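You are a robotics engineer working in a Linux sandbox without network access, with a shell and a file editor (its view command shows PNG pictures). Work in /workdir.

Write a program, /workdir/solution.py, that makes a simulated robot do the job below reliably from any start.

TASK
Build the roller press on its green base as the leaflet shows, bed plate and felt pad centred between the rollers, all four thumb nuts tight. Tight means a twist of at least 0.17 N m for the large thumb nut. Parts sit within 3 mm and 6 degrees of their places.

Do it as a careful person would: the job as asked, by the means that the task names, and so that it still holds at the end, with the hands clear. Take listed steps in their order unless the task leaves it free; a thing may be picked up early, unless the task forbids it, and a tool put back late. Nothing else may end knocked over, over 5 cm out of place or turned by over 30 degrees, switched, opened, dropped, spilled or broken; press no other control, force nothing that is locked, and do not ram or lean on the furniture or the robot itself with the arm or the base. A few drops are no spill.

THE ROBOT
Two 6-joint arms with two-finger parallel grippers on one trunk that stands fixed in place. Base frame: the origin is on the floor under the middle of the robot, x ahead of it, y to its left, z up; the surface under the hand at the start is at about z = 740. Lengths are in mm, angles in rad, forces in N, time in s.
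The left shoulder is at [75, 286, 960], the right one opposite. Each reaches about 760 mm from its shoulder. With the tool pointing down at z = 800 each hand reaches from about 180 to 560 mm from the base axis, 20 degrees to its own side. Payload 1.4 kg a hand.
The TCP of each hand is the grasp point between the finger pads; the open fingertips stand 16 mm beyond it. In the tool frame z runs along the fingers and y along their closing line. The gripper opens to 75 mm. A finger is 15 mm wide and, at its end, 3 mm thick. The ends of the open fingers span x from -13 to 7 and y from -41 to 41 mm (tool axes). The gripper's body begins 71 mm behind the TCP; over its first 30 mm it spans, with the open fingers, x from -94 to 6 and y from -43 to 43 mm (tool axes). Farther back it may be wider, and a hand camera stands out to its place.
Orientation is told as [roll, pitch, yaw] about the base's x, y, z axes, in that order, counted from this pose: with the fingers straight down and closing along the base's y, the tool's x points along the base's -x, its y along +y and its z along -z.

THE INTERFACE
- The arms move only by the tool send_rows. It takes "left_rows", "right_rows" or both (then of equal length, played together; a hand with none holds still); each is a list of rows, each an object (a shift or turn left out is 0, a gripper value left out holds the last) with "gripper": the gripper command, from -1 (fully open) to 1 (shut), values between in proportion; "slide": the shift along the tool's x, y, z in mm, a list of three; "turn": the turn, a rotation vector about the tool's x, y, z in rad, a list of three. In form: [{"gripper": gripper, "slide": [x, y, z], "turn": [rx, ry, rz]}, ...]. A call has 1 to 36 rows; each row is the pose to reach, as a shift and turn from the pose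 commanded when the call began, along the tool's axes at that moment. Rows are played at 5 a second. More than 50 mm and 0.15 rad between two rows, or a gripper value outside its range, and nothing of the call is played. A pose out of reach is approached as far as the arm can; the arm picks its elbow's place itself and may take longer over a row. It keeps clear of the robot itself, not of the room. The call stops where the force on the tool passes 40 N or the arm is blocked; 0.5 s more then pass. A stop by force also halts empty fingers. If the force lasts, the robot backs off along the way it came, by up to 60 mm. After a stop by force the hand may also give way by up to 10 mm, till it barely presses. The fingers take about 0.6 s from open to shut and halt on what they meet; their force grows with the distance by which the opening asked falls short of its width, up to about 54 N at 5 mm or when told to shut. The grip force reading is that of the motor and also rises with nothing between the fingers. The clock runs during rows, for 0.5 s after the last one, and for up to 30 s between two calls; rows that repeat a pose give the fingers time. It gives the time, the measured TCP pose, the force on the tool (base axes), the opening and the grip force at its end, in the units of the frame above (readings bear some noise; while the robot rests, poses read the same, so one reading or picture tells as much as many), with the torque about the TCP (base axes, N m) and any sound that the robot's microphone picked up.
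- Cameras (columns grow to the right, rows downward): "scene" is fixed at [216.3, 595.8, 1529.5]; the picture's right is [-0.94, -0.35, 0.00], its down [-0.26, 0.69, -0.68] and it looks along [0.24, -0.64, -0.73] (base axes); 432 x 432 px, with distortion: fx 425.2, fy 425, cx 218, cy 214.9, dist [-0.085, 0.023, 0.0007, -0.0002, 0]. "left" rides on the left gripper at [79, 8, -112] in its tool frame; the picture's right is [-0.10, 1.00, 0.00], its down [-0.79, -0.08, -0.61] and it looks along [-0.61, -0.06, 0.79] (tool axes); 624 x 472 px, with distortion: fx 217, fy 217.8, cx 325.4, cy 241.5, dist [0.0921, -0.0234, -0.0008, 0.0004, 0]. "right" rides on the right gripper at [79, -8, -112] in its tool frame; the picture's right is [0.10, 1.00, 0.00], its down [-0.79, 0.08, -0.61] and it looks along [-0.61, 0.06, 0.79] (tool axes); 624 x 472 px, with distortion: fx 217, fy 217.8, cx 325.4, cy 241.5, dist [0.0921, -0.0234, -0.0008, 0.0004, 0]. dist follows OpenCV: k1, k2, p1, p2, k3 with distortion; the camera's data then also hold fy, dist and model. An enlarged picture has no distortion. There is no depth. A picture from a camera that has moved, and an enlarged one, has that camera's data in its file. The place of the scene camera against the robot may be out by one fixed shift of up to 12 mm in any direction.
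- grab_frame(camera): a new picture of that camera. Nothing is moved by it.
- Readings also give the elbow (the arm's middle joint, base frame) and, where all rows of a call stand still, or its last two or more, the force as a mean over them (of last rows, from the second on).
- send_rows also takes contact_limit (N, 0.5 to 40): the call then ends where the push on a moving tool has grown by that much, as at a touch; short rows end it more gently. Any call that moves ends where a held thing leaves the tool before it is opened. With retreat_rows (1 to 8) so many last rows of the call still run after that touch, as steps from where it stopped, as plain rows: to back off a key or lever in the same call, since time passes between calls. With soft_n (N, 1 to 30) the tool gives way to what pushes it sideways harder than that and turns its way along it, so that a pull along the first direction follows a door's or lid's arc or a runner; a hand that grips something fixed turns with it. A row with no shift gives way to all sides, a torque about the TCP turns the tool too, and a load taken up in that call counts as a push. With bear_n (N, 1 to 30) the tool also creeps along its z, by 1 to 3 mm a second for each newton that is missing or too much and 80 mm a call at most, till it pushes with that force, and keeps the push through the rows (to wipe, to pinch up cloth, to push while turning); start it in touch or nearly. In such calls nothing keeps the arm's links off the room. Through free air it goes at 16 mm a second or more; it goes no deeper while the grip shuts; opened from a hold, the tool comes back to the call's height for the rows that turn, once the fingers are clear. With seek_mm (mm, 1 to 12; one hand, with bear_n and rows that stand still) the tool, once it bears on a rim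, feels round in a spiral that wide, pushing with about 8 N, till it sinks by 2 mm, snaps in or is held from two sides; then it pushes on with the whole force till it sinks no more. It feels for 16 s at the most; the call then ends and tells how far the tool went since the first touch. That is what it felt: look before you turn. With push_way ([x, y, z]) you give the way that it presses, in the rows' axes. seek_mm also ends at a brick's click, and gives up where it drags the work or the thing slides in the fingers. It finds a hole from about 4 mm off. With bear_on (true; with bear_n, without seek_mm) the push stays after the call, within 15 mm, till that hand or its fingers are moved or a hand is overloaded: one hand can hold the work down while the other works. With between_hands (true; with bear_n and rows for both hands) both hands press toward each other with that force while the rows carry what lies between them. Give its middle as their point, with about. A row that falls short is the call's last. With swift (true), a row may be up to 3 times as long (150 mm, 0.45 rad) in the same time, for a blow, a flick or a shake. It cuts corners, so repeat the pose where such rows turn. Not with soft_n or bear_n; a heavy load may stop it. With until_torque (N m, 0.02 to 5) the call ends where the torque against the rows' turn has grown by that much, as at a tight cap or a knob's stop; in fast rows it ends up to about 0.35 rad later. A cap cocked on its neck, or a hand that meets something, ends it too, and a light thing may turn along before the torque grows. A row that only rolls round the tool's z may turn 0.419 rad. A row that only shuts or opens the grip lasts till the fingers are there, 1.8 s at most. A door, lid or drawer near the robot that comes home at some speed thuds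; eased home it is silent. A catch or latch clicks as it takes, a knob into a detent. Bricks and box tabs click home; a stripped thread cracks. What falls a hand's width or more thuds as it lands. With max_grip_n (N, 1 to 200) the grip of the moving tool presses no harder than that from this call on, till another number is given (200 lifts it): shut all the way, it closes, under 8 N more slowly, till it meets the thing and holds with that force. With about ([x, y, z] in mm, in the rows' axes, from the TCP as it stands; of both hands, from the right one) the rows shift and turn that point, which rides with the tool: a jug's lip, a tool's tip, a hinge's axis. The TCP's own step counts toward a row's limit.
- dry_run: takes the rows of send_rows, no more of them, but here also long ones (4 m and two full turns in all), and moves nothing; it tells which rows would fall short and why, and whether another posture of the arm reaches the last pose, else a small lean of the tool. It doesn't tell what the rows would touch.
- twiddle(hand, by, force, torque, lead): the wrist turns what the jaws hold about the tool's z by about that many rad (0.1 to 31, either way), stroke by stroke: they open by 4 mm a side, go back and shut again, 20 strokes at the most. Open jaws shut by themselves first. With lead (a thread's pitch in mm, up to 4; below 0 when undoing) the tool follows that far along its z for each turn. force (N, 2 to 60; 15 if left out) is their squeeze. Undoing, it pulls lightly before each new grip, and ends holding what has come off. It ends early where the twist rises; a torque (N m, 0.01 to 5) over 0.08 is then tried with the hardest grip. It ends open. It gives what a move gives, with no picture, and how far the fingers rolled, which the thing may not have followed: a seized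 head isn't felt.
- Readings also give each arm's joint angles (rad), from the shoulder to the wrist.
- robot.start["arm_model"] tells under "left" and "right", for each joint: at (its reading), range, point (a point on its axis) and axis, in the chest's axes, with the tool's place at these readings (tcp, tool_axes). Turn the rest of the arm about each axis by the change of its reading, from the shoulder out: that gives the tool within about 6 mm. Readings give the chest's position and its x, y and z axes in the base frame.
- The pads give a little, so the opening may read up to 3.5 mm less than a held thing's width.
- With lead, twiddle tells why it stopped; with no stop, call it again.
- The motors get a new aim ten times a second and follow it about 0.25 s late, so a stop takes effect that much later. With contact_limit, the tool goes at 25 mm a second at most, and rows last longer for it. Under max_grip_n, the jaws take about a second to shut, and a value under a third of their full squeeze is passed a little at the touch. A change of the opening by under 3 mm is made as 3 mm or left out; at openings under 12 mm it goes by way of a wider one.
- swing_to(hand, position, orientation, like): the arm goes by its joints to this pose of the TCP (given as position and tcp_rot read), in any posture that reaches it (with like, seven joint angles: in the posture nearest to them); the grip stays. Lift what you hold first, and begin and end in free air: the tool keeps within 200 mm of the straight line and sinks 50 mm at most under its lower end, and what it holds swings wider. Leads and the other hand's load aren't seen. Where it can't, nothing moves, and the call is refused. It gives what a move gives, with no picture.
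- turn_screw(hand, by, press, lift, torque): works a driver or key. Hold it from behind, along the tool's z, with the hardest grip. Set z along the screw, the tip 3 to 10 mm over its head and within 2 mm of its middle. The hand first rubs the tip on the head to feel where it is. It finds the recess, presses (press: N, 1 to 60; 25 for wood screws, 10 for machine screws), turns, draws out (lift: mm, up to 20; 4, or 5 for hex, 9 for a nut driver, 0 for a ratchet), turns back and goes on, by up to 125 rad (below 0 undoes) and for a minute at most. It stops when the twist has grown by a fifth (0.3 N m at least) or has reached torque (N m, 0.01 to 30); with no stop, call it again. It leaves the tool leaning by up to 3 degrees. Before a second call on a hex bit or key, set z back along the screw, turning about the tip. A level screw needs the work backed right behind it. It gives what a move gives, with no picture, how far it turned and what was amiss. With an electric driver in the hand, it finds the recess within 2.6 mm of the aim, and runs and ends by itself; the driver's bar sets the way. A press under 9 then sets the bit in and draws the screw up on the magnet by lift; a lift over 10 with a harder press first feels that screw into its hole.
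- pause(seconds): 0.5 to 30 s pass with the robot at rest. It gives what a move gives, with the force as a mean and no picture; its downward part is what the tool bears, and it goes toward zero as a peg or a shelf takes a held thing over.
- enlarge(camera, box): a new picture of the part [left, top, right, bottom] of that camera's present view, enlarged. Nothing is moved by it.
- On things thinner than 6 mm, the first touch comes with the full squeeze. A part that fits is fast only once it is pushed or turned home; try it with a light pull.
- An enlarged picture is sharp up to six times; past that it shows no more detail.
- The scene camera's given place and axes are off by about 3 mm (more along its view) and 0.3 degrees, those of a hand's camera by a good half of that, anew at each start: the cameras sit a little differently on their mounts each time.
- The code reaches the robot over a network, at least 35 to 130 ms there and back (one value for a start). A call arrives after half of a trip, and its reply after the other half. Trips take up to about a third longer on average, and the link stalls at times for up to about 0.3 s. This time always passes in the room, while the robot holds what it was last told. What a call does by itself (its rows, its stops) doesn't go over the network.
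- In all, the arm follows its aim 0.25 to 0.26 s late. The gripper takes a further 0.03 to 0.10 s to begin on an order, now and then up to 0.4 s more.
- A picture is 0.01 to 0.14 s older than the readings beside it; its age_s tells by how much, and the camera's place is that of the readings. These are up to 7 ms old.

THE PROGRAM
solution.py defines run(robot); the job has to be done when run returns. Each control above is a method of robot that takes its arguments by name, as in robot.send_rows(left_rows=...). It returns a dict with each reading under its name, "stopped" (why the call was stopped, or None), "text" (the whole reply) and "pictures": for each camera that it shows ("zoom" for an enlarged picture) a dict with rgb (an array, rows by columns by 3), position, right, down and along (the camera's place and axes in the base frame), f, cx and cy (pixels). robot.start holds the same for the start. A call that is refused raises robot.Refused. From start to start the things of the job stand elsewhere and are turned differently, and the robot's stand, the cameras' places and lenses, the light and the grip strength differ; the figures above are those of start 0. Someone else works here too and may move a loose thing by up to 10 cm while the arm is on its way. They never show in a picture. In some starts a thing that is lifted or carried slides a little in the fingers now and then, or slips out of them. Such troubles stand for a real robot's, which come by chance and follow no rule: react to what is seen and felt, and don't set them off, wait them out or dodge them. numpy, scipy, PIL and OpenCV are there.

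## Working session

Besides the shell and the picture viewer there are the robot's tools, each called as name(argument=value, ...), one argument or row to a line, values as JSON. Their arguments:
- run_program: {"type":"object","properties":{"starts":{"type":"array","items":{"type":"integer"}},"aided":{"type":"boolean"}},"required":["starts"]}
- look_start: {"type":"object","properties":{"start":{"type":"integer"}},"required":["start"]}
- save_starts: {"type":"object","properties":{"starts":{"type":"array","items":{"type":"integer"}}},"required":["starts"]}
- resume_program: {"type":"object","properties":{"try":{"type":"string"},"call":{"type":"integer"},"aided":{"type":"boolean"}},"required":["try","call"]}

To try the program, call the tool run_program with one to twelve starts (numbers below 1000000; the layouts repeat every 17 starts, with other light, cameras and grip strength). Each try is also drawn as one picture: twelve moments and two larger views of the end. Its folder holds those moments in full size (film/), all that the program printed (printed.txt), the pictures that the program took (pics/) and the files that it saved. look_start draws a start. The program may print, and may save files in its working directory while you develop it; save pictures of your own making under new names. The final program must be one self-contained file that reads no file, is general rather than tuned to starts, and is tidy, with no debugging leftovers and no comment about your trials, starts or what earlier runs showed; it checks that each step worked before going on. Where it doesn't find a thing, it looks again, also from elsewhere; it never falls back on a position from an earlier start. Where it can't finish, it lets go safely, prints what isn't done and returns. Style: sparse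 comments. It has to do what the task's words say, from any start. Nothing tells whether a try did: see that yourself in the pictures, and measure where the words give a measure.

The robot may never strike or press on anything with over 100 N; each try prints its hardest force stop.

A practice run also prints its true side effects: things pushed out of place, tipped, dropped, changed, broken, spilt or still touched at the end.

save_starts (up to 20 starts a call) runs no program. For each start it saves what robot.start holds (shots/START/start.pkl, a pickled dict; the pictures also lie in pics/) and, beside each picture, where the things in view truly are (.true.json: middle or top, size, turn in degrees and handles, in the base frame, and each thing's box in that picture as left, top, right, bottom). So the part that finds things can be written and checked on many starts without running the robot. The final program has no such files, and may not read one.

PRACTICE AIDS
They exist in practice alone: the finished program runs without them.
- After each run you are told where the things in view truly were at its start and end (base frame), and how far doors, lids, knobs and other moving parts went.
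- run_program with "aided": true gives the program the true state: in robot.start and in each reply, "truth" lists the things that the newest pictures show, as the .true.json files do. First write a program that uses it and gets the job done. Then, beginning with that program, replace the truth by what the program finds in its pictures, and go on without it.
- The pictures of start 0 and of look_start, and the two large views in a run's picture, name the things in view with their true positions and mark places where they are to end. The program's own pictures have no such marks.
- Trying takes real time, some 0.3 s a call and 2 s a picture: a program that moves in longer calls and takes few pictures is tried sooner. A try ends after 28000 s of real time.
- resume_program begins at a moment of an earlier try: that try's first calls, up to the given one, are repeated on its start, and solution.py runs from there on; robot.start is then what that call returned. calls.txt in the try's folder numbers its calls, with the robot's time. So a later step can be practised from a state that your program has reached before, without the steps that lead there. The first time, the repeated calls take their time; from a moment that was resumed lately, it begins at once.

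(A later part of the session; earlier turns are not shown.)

```bash
cd /workdir && cat src/e_arm.py
```

```text
# ---------------------------------------------------------------- the arms

# Faults of an arm: joint offsets, sag, play, the camera's seat and the foot's seat.
FAULTS = np.array([[0] * 6, [0, .6e-3, .8e-3, 5e-3, 11e-3, 0], [-3e-3, -1.2e-3, -.5e-3, -.5e-3, -1.5e-3, -1.1e-3],
                   [0] * 6, [0, 0, 0, 0, -.0148, 0]])
FAULT_DOUBT = np.array([[.015, .015, .015, .06, .045, .06], [1e-5, 1e-3, 1e-3, 3e-3, 5e-3, 1e-5], [1e-3] * 6,
                        [2, 2, 2, .005, .005, .005], [2.5, 2.5, 4, .005, .007, .002]])
HOME, TURN_ONLY = joints(shift(250, 0, 50) @ DOWN), np.arange(6) > 2
LAG, BIAS = np.array([5, 20, 15, 12, 13.5, 10]) / 1000, np.array([0, 0, -2, -2, 0, 0]) / 1000
STICKING, RUN_UP = np.array([[2.2, 3.5, 4.5, 2.5, 2.2, 2], [6, 0, 0, 8, 9, 9]]) / 1000
STIFFNESS = np.array([80, 80, 80, 11, 11, 10.])
SHELF = Shape().box([-200, -435, 765], [168, 435, 868])
CAMERA_POINTS = np.vstack([np.linspace((20, 0, -124), (98, y, z), 4) for y in (-12, 12) for z in (-108, -134)])


def picture_pose(picture):
    u, _, v = np.linalg.svd(np.array([picture[k] for k in ('right', 'down', 'along')]).T)
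    return frame(u @ v, picture['position'])


def enlarged(robot, camera, pose, points=None, margin=8, most=6):
    """A picture that holds these points."""
    lens = robot.start['pictures'][camera]
    size = np.array(lens['rgb'].shape[1::-1])
    middle, half = size / 2, size / 2
    if points is not None:
        C = carry(inv(pose), points)
        xy = C[:, :2] / np.maximum(C[:, 2:], 10)
        r2 = np.minimum((xy * xy).sum(1, keepdims=True), 3)
        bent = xy * (1 + lens['dist'][0] * r2 + lens['dist'][1] * r2 * r2)
        uv = np.clip(bent * lens['f'] + [lens['cx'], lens['cy']], 0, size)
        half = size / 2 * np.clip(((np.ptp(uv, axis=0) + 2 * margin) / size).max(), 1 / most, 1)
        middle = np.clip((uv.min(0) + uv.max(0)) / 2, half, size - half)
    return robot.enlarge(camera=camera, box=np.r_[middle - half, middle + half].round().astype(int).tolist())['pictures']['zoom']


def scene_view(robot, points=None):
    picture = enlarged(robot, 'scene', picture_pose(robot.start['pictures']['scene']), points)
    return View(picture, picture_pose(picture))


def drift(q, faults):
    """The shift that makes up for the joint offsets in the home posture; a stretched arm has only a part of it."""
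    whole = faults[..., 4, :3] + (chain(HOME)[6] - chain(HOME + faults[..., 0, :])[6])[..., :3, 3]
    bend = np.maximum(q[..., 2] - 0.24, 0)
    azimuth, pitch = q[..., 0], q[..., 1] + bend / 2
    out = (whole[..., X] * np.cos(azimuth) + whole[..., Y] * np.sin(azimuth)) * np.sin(pitch) + whole[..., Z] * np.cos(pitch)
    room = 516 * np.abs(np.cos(np.maximum(bend - np.where(out > 0, 0.172, -0.15), 0) / 2) - np.cos(bend / 2))
    return shift(*np.moveaxis(whole * np.minimum(1, room / (np.abs(out) + 1e-9))[..., None], -1, 0))


class Arm:
    def __init__(self, robot, name):
        self.robot, self.name, self.side = robot, name, 1 if name == 'left' else -1
        points = np.array(robot.start['arm_model'][name]['point']) + robot.start['chest position']
        self.foot = shift(points[0, X], points[0, Y], points[1, Z])
        self.faults, self.way, self.aim = FAULTS.copy(), np.zeros(6), None
        self.load, self.unsure, self.held, self.pinch, self.wood = 0., True, None, 0., None
        self.other = None
        self.lag, self.bias, self.q = LAG, BIAS, np.zeros(6)
        self.note(robot.start)
        self.mount = inv(self.read_pose()) @ picture_pose(robot.start['pictures'][name])
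        self.aim = self.q

    def get(self, key):
        return self.reply[f'{self.name}_{key}']

    def read_pose(self):
        return frame(Rotation.from_euler('xyz', self.get('tcp_rot')).as_matrix(), self.get('position')) @ DOWN

    def note(self, reply):
        self.reply, self.before = reply, self.q
        self.q, self.width = joints(inv(self.foot) @ self.read_pose()), self.get('gripper_width')
        if self.aim is not None:
            self.way = np.tanh((self.aim - self.q) / 0.003)

    def tool(self, q=None, way=None, faults=None):
        """Where the tool truly is at these readings."""
        q, way = (self.q, self.way) if q is None else (q, 0 if way is None else way)
        f = self.faults if faults is None else faults
        true = q + f[..., 0, :] + f[..., 1, :] * own_weight(q) + f[..., 2, :] * way
        return self.foot @ to_pose(f[..., 4, :] * TURN_ONLY) @ drift(true, f) @ chain(true)[6]

    def camera(self, q=None, way=None, faults=None):
        f = self.faults if faults is None else faults
        return self.tool(q, way, f) @ to_pose(f[..., 3, :]) @ self.mount

    def solve(self, T, exact=True):
        """The readings at which the tool truly has this pose."""
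        T = inv(self.foot @ to_pose(self.faults[4] * TURN_ONLY)) @ T
        true = q = joints(T)
        for _ in range(4 if exact else 1):
            q = joints(inv(drift(q, self.faults)) @ T)
        stretched = np.minimum(q, true)[..., 2] < 0.26
        q = q - self.faults[0] - (self.faults[1] * own_weight(q) if exact else 0)
        q[..., 2] = np.where(stretched, 0, q[..., 2])
        return q

    def parked(self):
        return self.solve(shift(270, 440 * self.side, 1010) @ turn(Z, 0.5 * self.side) @ turn(Y, -0.3) @ DOWN)

    def room(self, q, width):
        """How far these postures stay from the robot's own shelf and upper arm."""
        F = chain(q)
        P = carry(F[6], np.vstack([hand_points(width)[32:], CAMERA_POINTS]))
        upper = carry(inv(F[1]), P)
        upper[..., Z] -= np.clip(upper[..., Z], -70, 264)
        return np.minimum(SHELF.distance(P + self.foot[:3, 3]), norm(upper, axis=-1) - 45).min(-1)

    def allows(self, q, margin=0.05, width=75):
        ok = slack(q) > margin
        ok[ok] = self.room(q[ok], width) > 100 * margin
        return ok

    def play(self, aims, grip=None, **options):
        return perform({self: aims}, grip, **options)

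    def swing(self, q):
        """Goes to a posture by an absolute command, which makes the commanded pose known again."""
        T = self.foot @ chain(q)[6]
        with suppress(self.robot.Refused):
            reply = self.robot.swing_to(hand=self.name, position=T[:3, 3].tolist(), like=list(self.get('joint angles')),
                                        orientation=Rotation.from_matrix((T @ DOWN)[:3, :3]).as_euler('xyz').tolist())
            self.aim, self.unsure = q, bool(reply['stopped'])
            self.note(reply)
        note('  swing', self.name, self.unsure, (self.q - q) * 1000)

    def droop(self, q):
        """What the aims must have beyond the readings to carry the load."""
        F, at = chain(q), self.held.pose[:3, 3] if self.held else np.zeros(3)
        return self.bias + 9.81e-3 * self.load * jacobian(F, carry(F[6], at))[..., Z, :] / STIFFNESS

    def glide(self, path, step=38, hold=2, **options):
        """Follows a path of readings, starting and ending gently; the aims lead by the joints' friction."""
        path = np.vstack([self.q, path])
        path = path[:1 + max(1, np.argmin(np.r_[slack(path[1:]) > 0, False]))].clip(LOW, HIGH)
        fine = np.vstack([np.linspace(a, b, 9)[:-1] for a, b in zip(path, path[1:])] + [path[-1]])
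        T = chain(fine)[6]
        d = to_vector(inv(T[:-1]) @ T[1:])
        run = np.r_[0, np.cumsum(np.maximum(norm(d[:, :3], axis=1), norm(d[:, 3:], axis=1) * 290) / step + 1e-9)]
        n = int(np.ceil(run[-1] + 1.2))
        pace = np.minimum(1, np.minimum(0.5 + 0.5 * np.arange(n), 0.3 + 0.4 * np.arange(n)[::-1]))
        while pace.sum() < run[-1]:
            pace = np.insert(pace, n // 2, 1)
        at = np.cumsum(pace) / pace.sum() * run[-1]
        aims, last, way = [], self.q, np.zeros(6)
        for q in np.array([np.interp(at, run, c) for c in fine.T]).T:
            moves = np.abs(q - last) > 0.0015
            way, last = np.where(moves, np.sign(q - last), way), np.where(moves, q, last)
            aims.append(q + self.lag * way + self.droop(q))
        return self.play(aims + [aims[-1]] * hold, **options)

    def line(self, T, start=None, **options):
        start = self.tool() if start is None else start
        return self.glide(self.solve(between(start, T, np.linspace(0, 1, 5)[1:])), **options)

    def ease(self):
        """Aims at which no joint is about to move."""
        return self.q + self.droop(self.q)

    def grip(self, opening, **options):
        """Eases the arm, then moves the fingers."""
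        self.play([self.ease()] * 3, opening, grip_row=1, **options)

    def nudge(self, change):
        """Moves some joints by small angles and leaves the others at ease."""
        way = np.sign(change)
        back = way * (self.lag + RUN_UP) * (np.abs(change) < 0.7 * RUN_UP)
        stuck = (np.abs(self.q - self.before) < 0.003) * (back == 0)
        lag = np.clip(stuck * way * (self.aim - self.ease()) - 0.5 * np.abs(change), self.lag, 2 * LAG)
        return self.play([self.ease() - back] * 2 * bool(back.any()) + [self.ease() + change + way * lag] * 2)

    def learn(self):
        """Learns the friction and the load of the joints that have just moved freely, from where they came to rest."""
        strain, moved = self.aim - self.ease(), self.q - self.before
        way = np.sign(moved) * (np.abs(moved) > 0.004) * (moved * strain > -0.4 * np.abs(moved) * LAG)
        excess = np.clip(way * strain - np.abs(way) * self.lag, -0.012, 0.012)
        self.bias, self.lag = self.bias + 0.45 * way * excess, np.clip(self.lag + 0.15 * excess, 0.6 * LAG, 1.6 * LAG)

    def align(self, goal, point, slop, yaw=0., tries=9):
        """Brings the tool to a pose in small steps. slop: what may remain at a point of the tool, in axes turned by yaw."""
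        subsets = np.array(list(itertools.product((0, 1), repeat=6)))
        weights = np.kron(np.eye(2), turn(Z, -yaw)[:3, :3]) / np.array(slop)[:, None]
        for k in range(tries + 1):
            self.learn()
            T = self.tool()
            miss = weights @ np.r_[carry(goal, point) - carry(T, point), to_vector(goal @ inv(T))[3:]]
            note('      align', (miss * slop * [1, 1, 1, 1000, 1000, 1000]).round(1), '%.1f' % norm(miss), ((self.aim - self.ease()) * 1000).round(), (self.bias * 1000).round())
            if norm(miss) < 1.4 + 0.12 * k or k == tries:
                return norm(miss)
            J = weights @ jacobian(chain(self.q + self.faults[0]), carry(inv(self.foot) @ T, point))
            A = J * subsets[:, None]
            steps = (np.linalg.pinv(A, 1e-6) @ miss) * subsets
            steps = np.where(np.abs(steps) < 0.0015, 0, steps)
            left = ((miss - steps @ J.T) ** 2).sum(1) + (steps != 0) @ ((J * STICKING) ** 2).sum(0)
            left[~steps.any(1)] = NEVER
            note('         step', (steps[left.argmin()] * 1000).round(1))
            self.nudge(steps[left.argmin()])

    def route(self, goal, bench, width=None):
        """A path of readings to the goal that keeps the hand and what it holds well clear."""
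        ends, width = np.array([self.q, goal]), max(self.width, width or 0)

        def gaps(T):
            gap = bench.clearance(T, width)
            if self.held:
                P = carry(T @ self.held.pose, self.held.kind.cloud[::4, :3])
                gap = np.min([gap, (P[..., Z] - bench.ground(P)).min(1)]
                             + [t.kind.shape.distance(carry(inv(t.pose), P)).min(1) for t in bench.things
                                if norm(P[:, 0] - t.pose[:3, 3], axis=1).min() < t.kind.radius + 2 * self.held.kind.radius + 30], 0)
            return gap

        least = gaps(self.tool(ends)) - 2
        for k in range(120):
            lift = RNG.uniform(0, min(0.7, 0.06 * k), (2, 1))
            vias = ends + lift * ([0, -0.8, -0.2, 0.5, 0, 0] + RNG.normal(0, 0.35, (2, 6)))
            vias = np.clip(vias + RNG.uniform(0, 0.4, (2, 1)) * (ends[::-1] - ends), LOW + 0.06, HIGH - 0.06)
            path = np.vstack([ends[0], vias, ends[1]])
            q = np.vstack([np.linspace(a, b, int(np.abs(b - a).max() / 0.05) + 2) for a, b in zip(path, path[1:])])
            T = self.tool(q)
            away = norm(T[:, None, :3, 3] - T[[0, -1], :3, 3], axis=2)
            if self.allows(q[1:], 0.01, width).all() and (gaps(T) >= np.minimum(26, (least + 0.25 * away).min(1))).all():
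                return path[1:]
        raise Trouble(f'no free way for the {self.name} arm')

    def look(self, points=None, margin=8, detail=9.):
        """A view that holds these points, with no more than so many pixels to the millimetre."""
        lens, pose = self.robot.start['pictures'][self.name], self.camera()
        most = 1 if points is None else np.clip(detail * norm(points.mean(0) - pose[:3, 3]) / lens['f'], 1, 6)
        picture = enlarged(self.robot, self.name, pose, points, margin, most)
        self.q = joints(inv(self.foot) @ picture_pose(picture) @ inv(self.mount))
        return View(picture, self.camera(), [(hand_shape(self.width), self.tool(), 1.5)], self.wood)

    def vantages(self, points, bench, distance):
        """Postures in which the camera has a free sight of some points, the nearest and steepest first."""
        n, middle = 6000, points.mean(0)
        spot = turn(Y, RNG.uniform(-.35, .35, n)) @ turn(X, RNG.uniform(.4, .6, n))
        lean = RNG.uniform(0, 0.7, n)
        eye = (shift(*middle) @ turn(Z, RNG.uniform(-PI, PI, n)) @ turn(Y, lean) @ shift(0, 0, distance * RNG.uniform(.9, 1.1, n))
               @ turn(X, PI) @ turn(Z, RNG.uniform(-PI, PI, n)))
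        T = eye @ inv(spot) @ inv(self.mount)
        q = self.solve(T)
        good = np.flatnonzero(self.allows(q, 0.15) & (T[:, Z, Z] < -0.4) & (q[:, 2] > 0.9))
        good = good[np.argsort(2 * lean[good] + np.abs(q[good] - self.q).max(1))][:150]
        good = good[bench.clearance(T[good], 75) > 28]
        hidden = hand_shape(75).hides(self.mount[:3, 3], carry(inv(T[good]), points).reshape(-1, 3), 4)
        C = carry(inv(T[good] @ self.mount), points)
        hidden = hidden.reshape(-1, len(points)) | (np.abs(C[..., :2]) > [1.15, 0.95] * C[..., 2:]).any(-1)
        for thing in bench.things:
            if 0 < thing.kind.shape.distance(carry(inv(thing.pose), middle)) < 90:
                own = carry(inv(thing.pose), points)
                for row, place in zip(hidden, carry(inv(thing.pose), eye[good, :3, 3])):
                    row |= thing.kind.shape.hides(place, own)
        return q[good[np.argsort(hidden.sum(1), kind='stable')]]


def perform(aims, grip=None, grip_row=0, **options):
    """Sends the arms' joint aims as rows. Gives the reason if they were not all played."""
    path = np.array([np.vstack([arm.aim, q]) for arm, q in aims.items()])
    T = chain(path)[6]
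    d = to_vector(inv(T[:, :-1]) @ T[:, 1:])
    size = np.maximum(norm(d[..., :3], axis=2) / 47, norm(d[..., 3:], axis=2) / 0.142).max(0)
    parts = (size / (3 if options.get('swift') else 1) + 1).astype(int)
    aims = {arm: np.vstack([np.linspace(a, b, n + 1)[1:] for a, b, n in zip(q, q[1:], parts)])
            for arm, q in zip(aims, path)}
    for i in range(0, parts.sum(), 36):
        for arm, q in aims.items():
            rows = [{'slide': v[:3].tolist(), 'turn': v[3:].tolist()}
                    for v in to_vector(inv(chain(arm.aim)[6]) @ chain(q[i:i + 36])[6])]
            if grip is not None and i == 0:
                rows[parts[:grip_row].sum()]['gripper'] = float(np.clip(1 - grip / 37.5, -1, 1))
            options[arm.name + '_rows'] = rows
        reply = arm.robot.send_rows(**options)
        short = any('out of reach' in key for key in reply)
        if 'sound' in reply['text'] or 'hear' in reply['text']: note('  SOUND', [l for l in reply['text'].splitlines() if 'sound' in l or 'hear' in l])
        reason = reply['stopped'] or short and 'a pose was out of reach'
        for arm, q in aims.items():
            arm.aim = q[i + len(rows) - 1]
            arm.note(reply)
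            if reason:
                note('  STOPPED', reason[:70], arm.q, [l[-150:] for l in reply['text'].splitlines() if 'reach' in l])
                arm.other.note(reply)
                for one in (arm, arm.other):
                    one.aim, one.unsure = one.q, True
            if arm.held and (arm.width < arm.pinch - 4 or 'left the tool' in str(reason)):
                arm.pinch = 0.
                raise Trouble(f'the {arm.held.kind.name} slipped out of the fingers')
        if reason:
            return reason


def calibrate(arms, base, sights):
    """Fits the arms' faults and the base's place to the sights of the base. Gives the base's pose."""
    def misses(z):
        place = base @ shift(10 * z[:, 0], 10 * z[:, 1], 0) @ turn(Z, 0.05 * z[:, 2])
        out = [z]
        for k, arm in enumerate(arms):
            mine = [s[1:] for s in sights if s[0] is arm]
            if mine:
                q, way, seen, weight = (np.array(c) for c in zip(*mine))
                faults = FAULTS + FAULT_DOUBT * z[:, None, 3 + 30 * k:33 + 30 * k].reshape(-1, 1, 5, 6)
                e = to_vector(inv(arm.camera(q, way, faults) @ seen) @ place[:, None])
                out.append((weight @ e[..., None]).reshape(len(z), -1))
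        return np.hstack(out), place[0]

    z = np.concatenate([np.zeros(3)] + [((arm.faults - FAULTS) / FAULT_DOUBT).ravel() for arm in arms])
    for k in range(7):
        r, place = misses(np.vstack([z, z + 1e-4 * np.eye(len(z))]))
        J, trust = (r[1:] - r[0]).T / 1e-4, np.ones(r.shape[1])
        if k > 2:
            trust[len(z):] = np.repeat(1 / (1 + (r[0, len(z):].reshape(-1, 6) ** 2).sum(1) / 40), 6)
        z = z - np.linalg.solve(J.T @ (J * trust[:, None]), J.T @ (trust * r[0]))
    for k, arm in enumerate(arms):
        arm.faults = FAULTS + FAULT_DOUBT * z[3 + 30 * k:33 + 30 * k].reshape(5, 6)
    return place, norm(r[0, len(z):].reshape(-1, 6), axis=1)


def sight(arm, view, fit):
    spread = inv(fit.info + 1e-4 * np.eye(6)) + np.diag(np.square([.25, .25, .25, .0012, .0012, .0012]))
    return arm, arm.q, arm.way, inv(view.pose) @ fit.pose, np.linalg.cholesky(inv(spread)).T


def calibration_poses(arm, base, count):
    """Postures that show the base and tell most about the arm's faults, in the order of a short tour."""
    rng, n = np.random.default_rng(0), 12000
    spot = turn(Y, rng.uniform(-.35, .35, n)) @ turn(X, rng.uniform(.5, .62, n))
    eye = (turn(Z, rng.uniform(-PI, PI, n)) @ turn(Y, rng.uniform(.15, .95, n)) @ shift(0, 0, rng.uniform(230, 340, n))
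           @ turn(X, PI) @ turn(Z, rng.uniform(-PI, PI, n)))
    T = shift(*carry(base, [0, 0, 50])) @ eye @ inv(spot) @ inv(arm.mount)
    q, corners = arm.solve(T), carry(T, HAND_CORNERS)
    q = q[arm.allows(q, 0.15) & (corners[..., Z].min(1) > BOARD + 170) & (corners[..., X].min(1) > 170)
          & (arm.side * corners[..., Y].min(1) > -130) & (T[:, 2, 2] < -0.5) & (q[:, 2] > 1.15)][:300]
    nudged = FAULTS + FAULT_DOUBT * np.vstack([np.zeros(30), 1e-3 * np.eye(30)]).reshape(-1, 1, 5, 6)
    C = arm.camera(q, 0, nudged)
    J = np.moveaxis(to_vector(inv(base) @ C[1:] @ inv(C[0]) @ base) / 1e-3 / [.4, .4, .4, .002, .002, .002], 0, -1)
    info, tour = np.eye(30), [arm.q]
    for _ in range(count):
        gain = np.linalg.slogdet(np.eye(6) + J @ inv(info) @ np.swapaxes(J, 1, 2))[1]
        best = (gain - 0.6 * np.abs(q - tour[-1]).max(1)).argmax()
        info = info + J[best].T @ J[best]
        tour.append(q[best])
        q, J = np.delete(q, best, 0), np.delete(J, best, 0)
    return tour[1:]


BASE_CORNERS = np.array([(x, y, 0) for x in (-105, 105) for y in (-58, 58)] + [(x, y, STUD_TOP) for x, y in STUDS])
```

```bash
cd /workdir && cat src/f_planner.py
```

```text
# ---------------------------------------------------------------- planning

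NEVER, HOVER, RELAY, STROKE_STEP = 1e6, 45., 4., PI / 24
GOOD = {PLATE: 8, FELT: 9, RED: 8}


def strain(arm, T):
    """What it costs to work at these tool poses: for a stretched arm, joints near their ends and lean."""
    q = arm.solve(T, exact=False)
    free = slack(q)
    return np.where(free > 0.08, 12 * np.maximum(1.2 - q[..., 2], 0) ** 2 + 5 * np.maximum(0.25 - free, 0)
                    + 1.5 * (1 + T[..., Z, Z]), NEVER)


def cramp(arm, T, width=75):
    """What it costs to come near the robot's own body."""
    q = arm.solve(T, exact=False)
    room = arm.room(q, width)
    return np.where((room > 6) & (slack(q) > 0.05), np.maximum(20 - room, 0) ** 2 / 50, NEVER)


def slant(T, point):
    """What it costs that the hand's camera sees a point from the side, which blurs its distance."""
    sight = carry(T, [79, 0, -112]) - point
    return np.minimum(1.5 * (sight[..., :2] ** 2).sum(-1) / np.maximum(sight[..., Z], 1) ** 2, 3)


def rises(kind, seat):
    """Heights above its seat that a part passes on its way down over the studs."""
    return np.linspace(0, STUD_TOP + 8 - seat[Z, 3] + kind.half[Z], 5)


def pads(T):
    return carry(T, PADS)


def pinch_cost(gap):
    return np.where(gap > 1.5, np.maximum(8 - gap, 0) ** 2 / 12, NEVER)


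def twisted(T, twist, point):
    """Poses turned by rotation vectors about points."""
    p = np.moveaxis(point, -1, 0)
    return shift(*p) @ to_pose(np.concatenate([0 * twist, twist], -1)) @ shift(*-p) @ T


def twists(T, skew, tilt):
    """Rotation vectors that turn the closing lines of these tool poses sideways and up."""
    up = tilt[:, None] * unit(np.cross(T[:, :3, Y], AXES[Z]))
    return to_vector(turn(Z, skew) @ to_pose(np.c_[0 * up, up]))[:, 3:]


def twist_cost(kind, G, width, skew, tilt):
    """What it costs that the fingers must turn a part their way; near its end it would escape."""
    needed = 9 / np.cos(skew) + width / 2 * np.abs(np.tan(skew)) + 2
    return 0.15 * width * (np.abs(skew) + np.abs(tilt)) + (skew != 0) * (1 + NEVER * (np.abs(pads(G)[:, X]) + needed > kind.half[X]))


class Stop:
    """A pose in which a part is taken or left, with the cost for each arm, twin of the part and grasp.
    turns: by how much the fingers may close askew and aslant."""

    def __init__(self, arms, bench, part, pose, heights=(0, HOVER), drop=None, extra=0., turns=((0., 0.),)):
        self.arms, self.bench, self.part, self.pose, self.drop = arms, bench, part, pose, drop
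        self.heights, kind = np.union1d(heights, [8]), part.kind
        R = pose @ kind.twins
        self.twins, self.grasps = np.tile(np.nonzero(R[:, Z, :3] @ kind.grasps[:, :3, Z].T < -0.45), len(turns))
        self.skews, tilts = np.repeat(turns, len(self.twins) // len(turns), 0).T
        T = R[self.twins] @ kind.grasps[self.grasps]
        self.twists = twists(T, self.skews, tilts)
        self.tools = twisted(T, self.twists, pads(T))
        self.widths = kind.widths[self.grasps]
        self.costs = np.array([np.maximum(strain(arm, self.tools), strain(arm, raised(self.tools, heights[-1]))) for arm in arms])
        self.costs += extra + twist_cost(kind, kind.grasps[self.grasps], self.widths, self.skews, tilts)
        some = tilts != 0
        higher = raised(T[some], 1 + np.abs(tilts * self.widths)[some] / 2)
        self.costs[:, some] += NEVER * (kind.insecurity(inv(R[self.twins[some]]) @ higher, kind.half)[1] < 8)
        self.costs += slant(self.tools, pose[:3, 3]) * (0.3 if drop is None else 1) + NEVER * (self.widths > 60) * (drop is not None)
        for width in np.unique(kind.widths):
            some = (self.costs.min(0) < NEVER) & (self.widths == width)
            self.costs[:, some] += pinch_cost(bench.headroom(self.tools[some], width + 6))
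        self.openings = np.zeros(len(self.tools))

    def best(self):
        table = np.full((len(self.arms), len(self.part.kind.grasps)), NEVER)
        for row, cost in zip(table, self.costs):
            np.minimum.at(row, self.grasps, cost)
        return table.ravel()

    def pinch(self, choice):
        """The grasp in the part's frame, with its width, the opening and the turn that the fingers give the part."""
        kind = self.part.kind
        return kind.grasps[self.grasps[choice]], self.widths[choice], self.openings[choice], self.twists[choice]

    def choose(self, a, grasp):
        return np.where(self.grasps == grasp, self.costs[a], 2 * NEVER).argmin()

    def check(self, rest):
        """Adds what a close look shows to the choices that promise most, given what the rest of the way costs."""
        total = (self.costs + rest.reshape(len(self.arms), -1)[:, self.grasps]).min(0) + NEVER * (self.openings > 0)
        batch, kind = np.argsort(total)[:min(40, np.sum(total < total.min() + 2))], self.part.kind
        others, own = [t for t in self.bench.things if t is not self.part], [Thing(kind, self.pose)]
        for width, skew in set(zip(self.widths[batch], self.skews[batch])):
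            some = batch[(self.widths[batch] == width) & (self.skews[batch] == skew)]
            T = lifted(self.tools[some], self.heights) if self.drop is None else shift(0, 0, self.heights)[:, None] @ self.tools[some]

            def gap(opening, things):
                return clearance(T.reshape(-1, 4, 4), opening, things, 8).reshape(T.shape[:2]).min(0)

            if self.drop is None:
                openings = np.minimum(width + np.array([24, 11]) + 30 * abs(skew), 75)
                costs = np.array([risk + pinch_cost(gap(w, others))
                                  + NEVER * ((gap(w, own) < 1) | (self.bench.headroom(T[0], w) < 6.5))
                                  for w, risk in zip(openings, (0, 0.7))])
            else:
                openings, shut = np.minimum(width + np.array([14, 6]), 75), gap(width, others)
                costs = np.array([risk + pinch_cost(np.minimum(gap(w, others) + 2, shut)) for w, risk in zip(openings, (0, 0.3))])
            if skew:
                U = spun(self.pose, skew, pads(T[0]))
                costs += NEVER * (np.min([t.gap(kind, U, 3) for t in others], 0) < 3)
                costs += NEVER * (self.bench.sunk(kind, U) > max(self.bench.sunk(kind, self.pose), 0) + 2)
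            self.openings[some] = openings[costs.argmin(0)]
            for cost, arm in zip(self.costs, self.arms):
                cost[some] += costs.min(0) + cramp(arm, T, openings[0]).max(0)


def cheapest(start, goals, relays, risks):
    """The cheapest chain of up to four moves, each as (arm, stop, choice, next stop, choice), and its cost."""
    stops, first = [start] + goals + relays, 1 + len(goals)
    table, risks = np.array([s.best() for s in stops]), np.tile(risks, len(start.arms))
    while True:
        togo, levels = np.r_[NEVER, np.zeros(len(goals)), np.full(len(relays), NEVER)], []
        for _ in range(4 if relays else 1):
            leave = table + togo[:, None]
            total = table + leave.min(0) + risks
            levels.append((total.argmin(1), leave.argmin(0), leave.min(0)))
            togo = np.r_[NEVER, np.zeros(len(goals)), total.min(1)[first:] + RELAY]
        cost, at, moves, sure = total[0].min(), 0, [], True
        if cost >= NEVER:
            return NEVER, []
        for choice, target, onward in levels[::-1]:
            a, grasp = divmod(choice[at], len(start.part.kind.grasps))
            move, to = [start.arms[a]], target[choice[at]]
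            for k, rest in ((at, onward + risks), (to, table[at] + risks)):
                move += [stops[k], stops[k].choose(a, grasp)]
                if not stops[k].openings[move[-1]]:
                    stops[k].check(rest)
                    table[k], sure = stops[k].best(), False
            moves.append(move)
            at = to
            if at < first:
                break
        if sure:
            return cost, moves


def free_spots(bench, part, things, count=14):
    """Places on the board with the most room round them, spread over the arms' common reach."""
    P = np.array([(x, y, BOARD + 5) for x in range(250, 520, 15) for y in range(-360, 361, 15)], float)
    room = np.min([bench.inward(P) + 25] + [t.kind.shape.distance(carry(inv(t.pose), P)) for t in things], 0)
    worth = np.where(room > min(part.kind.radius, 45) + 14, np.minimum(room, part.kind.radius + 45) - 0.05 * np.abs(P[:, Y])
                     - 0.05 * np.abs(P[:, X] - 370), -NEVER)
    spots = []
    while len(spots) < count and worth.max() > -NEVER:
        spots.append(P[worth.argmax()] - [0, 0, 5])
        worth[norm(P[:, :2] - spots[-1][:2], axis=1) < 55] = -NEVER
    return spots


def resting_stops(arms, bench, part, rests, reserved=()):
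    kind, stops, things = part.kind, [], [t for t in bench.things if t is not part or t.kind in PROPPED] + list(reserved)
    for spot, rest in itertools.product(free_spots(bench, part, things), rests):
        for yaw in np.arange(6) * PI / 6 if kind not in (SPACER, NUT) else [0]:
            pose = shift(*spot) @ turn(Z, yaw) @ rest
            gap = min(t.gap(kind, pose, 3) for t in things)
            if gap > 12 and bench.inward(carry(pose, kind.corners)).min() > 6:
                stops.append(Stop(arms, bench, part, pose, extra=1.0 * (rest[Z, 3] > 22)))
    return stops


def free_place(arm, bench, pose, avoid=()):
    """The tool pose at which the held part, lying as in this pose over the origin, has most room on the board."""
    kind, n, things = arm.held.kind, 8000, bench.things + list(avoid)
    P = shift(RNG.uniform(250, 560, n), RNG.uniform(-420, 480, n)) @ turn(Z, RNG.uniform(-PI, PI, n)) @ pose
    T = P @ inv(arm.held.pose)
    cost = sum(strain(arm, U) for U in (T, raised(T, HOVER))) + 0.01 * np.abs(P[:, X, 3] - 400)
    cost += np.maximum(8 - bench.inward(carry(P, kind.corners)).min(1), 0) * min(1, 20 / kind.radius)
    P, T, cost = (c[np.argsort(cost)[:1500]] for c in (P, T, cost))
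    gaps = np.array([t.gap(kind, P, 5) for t in things])
    cost += 0.1 * np.maximum([[35 + 25 * (t.kind in PROPPED)] for t in things] - gaps, 0).max(0) + 4 * np.maximum(8 - gaps.min(0), 0)
    T, cost = (c[np.argsort(cost)[:150]] for c in (T, cost))
    cost += 4 * np.maximum(8 - clearance(T, min(arm.width + 12, 75), bench.things), 0) + cramp(arm, T) + cramp(arm, raised(T, HOVER))
    return T[cost.argmin()]


def seat_stops(arms, bench, part, base, seat):
    kind = part.kind
    return [Stop(arms, bench, part, raised(base @ seat, drop), rises(kind, raised(seat, drop)), drop, 0.25 * drop * (kind is not NUT))
            for drop in ((THREAD,) if kind is NUT else (0, 3, 6, 10))]


def plan(arms, bench, part, goals, relayed):
    """Moves that bring a part to one of the goals, straight or by way of other places."""
    kind, relays, turns = part.kind, [], [(0., 0.)]
    if relayed:
        rests = kind.rests[:1] if part.pose[Z, Z] > 0.9 or kind not in BARS else kind.rests
        relays = resting_stops(arms, bench, part, rests)
        if kind in BARS:
            turns = [(skew, 0.) for skew in (0, -.25, .25, -.5, .5)]
        elif kind in SHEETS:
            turns = list(itertools.product((0, -.12, .12, -.2, .2, -.26, .26), (0, -.08, .08) if kind is PLATE else (0,)))
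    return cheapest(Stop(arms, bench, part, part.pose, turns=turns), goals, relays, kind.risks)


def odd_grasp(arms, bench, part):
    """The best of many chance grasps, for a part that lies too awkwardly for the usual ones: cost, arm and pinch.
    The fingers may close askew or aslant, and so turn the part their way."""
    kind, n, best = part.kind, 20000, (NEVER, None, None)
    others, sunk = [t for t in bench.things if t is not part], max(bench.sunk(kind, part.pose), 0)
    for (closing, half, spots, _, risk), skew in itertools.product(kind.faces, np.arange(-4, 5) / 5):
        width, plane = 2 * np.abs(closing[:3, Y]) @ half, 1 - np.abs(closing[:3, Y])
        opening = min(width / np.cos(skew) + 11 + 24 * abs(np.tan(skew)), 75)
        if abs(skew) * width > 14 or skew and kind not in BARS + SHEETS:
            continue
        tips = (spots[RNG.integers(len(spots), size=n)] + RNG.uniform(-1, 1, (n, 3)) * np.minimum(half + 9, 24)) * plane
        G = shift(*tips.T) @ closing @ turn(Y, RNG.uniform(-PI, PI, n)) @ shift(0, 0, -FINGER[0, 0])
        twins = kind.twins[RNG.integers(len(kind.twins), size=n)]
        keep = (part.pose @ twins @ G)[:, Z, Z] < -0.45
        G, twins = G[keep], twins[keep]
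        T = part.pose @ twins @ G
        tilt = (RNG.uniform(-7, 7, len(T)) / opening - T[:, Z, Y]) * (RNG.uniform(size=len(T)) < 0.7)
        tilt = np.clip(tilt, -6 / width, 6 / width)
        poor, count = kind.insecurity(inv(part.pose @ twins) @ raised(T, 1 + np.abs(tilt) * width / 2), half)
        cost = risk + 1.5 * poor + NEVER * (count < 4) + twist_cost(kind, G, width, skew, tilt) + 10 * max(abs(skew) - 0.6, 0)
        twist = twists(T, skew, tilt)
        T = twisted(T, twist, pads(T))
        strains = np.array([np.maximum(strain(arm, T), strain(arm, lifted(T, HOVER))) for arm in arms])
        points = np.vstack([hand_points(opening), hand_points(width)[:32]])
        H = carry(T, points)
        room = (H[..., Z] - bench.ground(H) - np.clip(-0.06 * points[:, Z], 0, 3)).min(1)
        cost += strains.min(0) + np.where(room > -0.5, 0.4 * np.maximum(2.5 - room, 0) ** 2, NEVER)
        for i in np.argsort(cost)[:300]:
            if cost[i] < best[0]:
                arm, path = arms[strains[:, i].argmin()], lifted(T[i], np.array([0, 8, HOVER]))
                turned = spun(part.pose, skew * np.array([0.5, 1]), pads(T[i]))
                gap = clearance(path, opening, [part], 8).min()
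                if gap > 1 and bench.sunk(kind, turned).max() < sunk + 2 and (
                        not skew or min(t.gap(kind, turned, 3).min() for t in others) > 2):
                    total = (cost[i] + cramp(arm, path, opening).max() + 0.3 * max(4 - gap, 0)
                             + pinch_cost(clearance(path, opening, others, 8).min()))
                    best = min(best, (total, arm, (twins[i] @ G[i], width, opening, twist[i])), key=lambda b: b[0])
    return best


def drag_way(arms, bench, part):
    """The best of many chance ways to drag a part nearer under the shut fingers: arm, first tool pose and shift.
    A corner of the fingertips hooks into a bar's hole."""
    kind, R, n, best = part.kind, part.pose[:3, :3], 3000, (NEVER, None, None, None)
    others, sunk = [t for t in bench.things if t is not part], max(bench.sunk(kind, part.pose), 0)
    hole = 26 * R[:, X] * (kind in BARS and abs(R[Z, Z]) > 0.8)
    for arm, length, way in itertools.product(arms, (140, 100, 60), turn(Z, np.arange(72) * PI / 36)[:, :3, X]):
        moved, out = shift(*np.outer(np.linspace(10, length, 8), way).T) @ part.pose, (part.pose - arm.foot)[:2, 3]
        far, top = norm(out + length * way[:2]), np.abs(R[Z]).argmax()
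        spot = part.pose[:3, 3] + np.sign(hole @ way) * hole + np.sign(R[Z, top]) * kind.half[top] * R[:, top]
        climb = (BOARD - TABLE + 3) * (not part.flat and bench.inward(spot) > max(bench.inward(part.pose[:3, 3]), -12))
        if (far > norm(out) - 10 or 0.3 * far > best[0] or bench.sunk(kind, moved).max() > sunk + climb + 2
                or min(t.gap(kind, moved, 3).min() for t in others) < 4):
            continue
        T = (turn(Z, np.arctan2(out[Y], out[X]) + RNG.normal(0, 0.4, n)) @ turn(Y, -RNG.uniform(0, 1.1, n))
             @ turn(Z, RNG.uniform(-2.2, 2.2, n)) @ DOWN)
        tips = carry(T, hand_points(0)[:8])
        lowest = tips[..., 2:] < tips[..., 2:].min(1, keepdims=True) + 1.5
        T = shift(*(spot - (tips * lowest).sum(1) / lowest.sum(1)).T) @ T
        paths = np.array([raised(T, 25), T, shift(*length / 2 * way) @ T, shift(*length * way) @ T])
        cost = strain(arm, paths).max(0) + pinch_cost(bench.headroom(paths, 0).min(0) - 5 + climb) + 0.3 * far
        cost += 3 * (np.abs(T[:, Z, X]) < 0.4)
        for i in np.argsort(cost)[:20]:
            if cost[i] < best[0] and clearance(raised(T[i:i + 1], 4), 0, [part], 8).min() > 1.5:
                total = cost[i] + cramp(arm, paths[:, i], 0).max() + pinch_cost(clearance(paths[:, i], 0, others, 8).min())
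                best = min(best, (total, arm, T[i], length * way), key=lambda b: b[0])
    return best[1:]


def sweeping(base, goal):
    """The base at some places on its way to a goal."""
    return [Thing(BASE, B) for B in between(base.pose, goal, np.array([.25, .5, .75, 1]))]


def in_the_way(bench, base, goal):
    ghosts = sweeping(base, goal)
    return [t for t in bench.things if t is not base
            and min(g.gap(t.kind, t.pose, 4) for g in ghosts) < min(14, base.gap(t.kind, t.pose, 4) - 1)]


def site(arms, bench, base):
    """Where the base is best to work on, of the places that both hands can bring it to; None if it may stay."""
    def reach(B):
        studs = carry(B, [(x, y, 0) for x, y in STUDS])
        far = np.array([norm(studs[:, :2] - arm.foot[:2, 3], axis=1) for arm in arms])
        return max(far.min(0).max(), 475) + 0.4 * max(far.max(), 550) + 0.05 * norm((B - base.pose)[:2, 3])

    best, least = None, reach(base.pose) - 10
    for goal in sorted((shift(x, y) @ base.pose for x in range(0, -151, -10) for y in range(-60, 61, 15)), key=reach):
        if reach(goal) < least and bench.inward(carry(goal, BASE.corners)).min() > 0:
            cost = reach(goal) + sum({NUT: 12, RED: 20, BLACK: 20, BRASS: 20, SPACER: 20}.get(t.kind, NEVER) for t in in_the_way(bench, base, goal))
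            if cost < least and wall_grips(arms, bench, base, goal):
                best, least = goal, cost
    return best


def wall_grips(arms, bench, base, goal):
    """How the arms take the walls on their sides, in the base's frame, with the wrists well apart."""
    choices, costs, wrists = [], [], []
    for arm in arms:
        side, near = arm.side * np.sign(base.pose[Y, X]), -np.sign(base.pose[X, Y])
        G = np.array([shift(72 * side, y * near, 45) @ turn(Z, yaw) @ turn(Y, pitch) @ DOWN @ shift(0, 0, -12)
                      for y in (0, 8, 16) for yaw in (PI / 2, -PI / 2) for pitch in np.radians(np.arange(-54, 55, 6))])
        cost = sum(strain(arm, raised(B @ G, h)) for B in (base.pose, goal) for h in (0, 80)) + 0.1 * np.abs(G[:, Y, 3])
        cost += pinch_cost(np.min([bench.clearance(raised(base.pose @ G, h), 28) for h in (0, 20, 50)], 0))
        choices.append(G)
        costs.append(np.where((cost < 30) & arm.allows(arm.solve(goal @ G)), cost, NEVER))
        wrists.append((arm.foot @ chain(arm.solve(base.pose @ G))[4])[:, :2, 3])
    total = np.add.outer(*costs) + 0.4 * np.maximum(165 - norm(wrists[0][:, None] - wrists[1], axis=2), 0)
    pair = np.unravel_index(total.argmin(), total.shape)
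    return {arm: G[i] for arm, G, i in zip(arms, choices, pair) if total.min() < NEVER}


def strokes(arms, bench, nut):
    """The widest swing round a nut that an arm can make: the arm and its tool poses, clockwise."""
    angles, best = np.arange(0, 4 * PI, STROKE_STEP), (0., None, None)
    others = [t for t in bench.things if t is not nut]
    for arm, tilt in itertools.product(arms, np.radians([0, 8, 16, 24, 32, 40])):
        G = shift(0, 0, -1.5 + 5 * np.sin(tilt)) @ turn(Y, -tilt) @ DOWN @ shift(5 * np.tan(tilt), 0, -FINGER[0, 0])
        T = shift(*nut.pose[:3, 3]) @ turn(Z, -angles) @ G
        q = arm.solve(T)
        ok = arm.allows(q, 0.1) & (q[:, 2] > 0.75)
        ok[ok] = (clearance(T[ok], 40, others, 8) > 2) & arm.allows(arm.solve(raised(T[ok], 35)))
        runs = np.split(np.arange(len(T)), np.flatnonzero(~(ok[1:] & ok[:-1]) | (np.abs(np.diff(q, axis=0)).max(1) > 0.5)) + 1)
        run = max(runs, key=len)
        run = run[max(0, len(run) - 28) // 2:][:28]
        worth = (angles[run[-1]] - angles[run[0]]) * (1 - 0.6 * tilt) * min(1, q[run, 2].min())
        if worth > best[0]:
            best = worth, arm, T[run]
    return best[1:]
```

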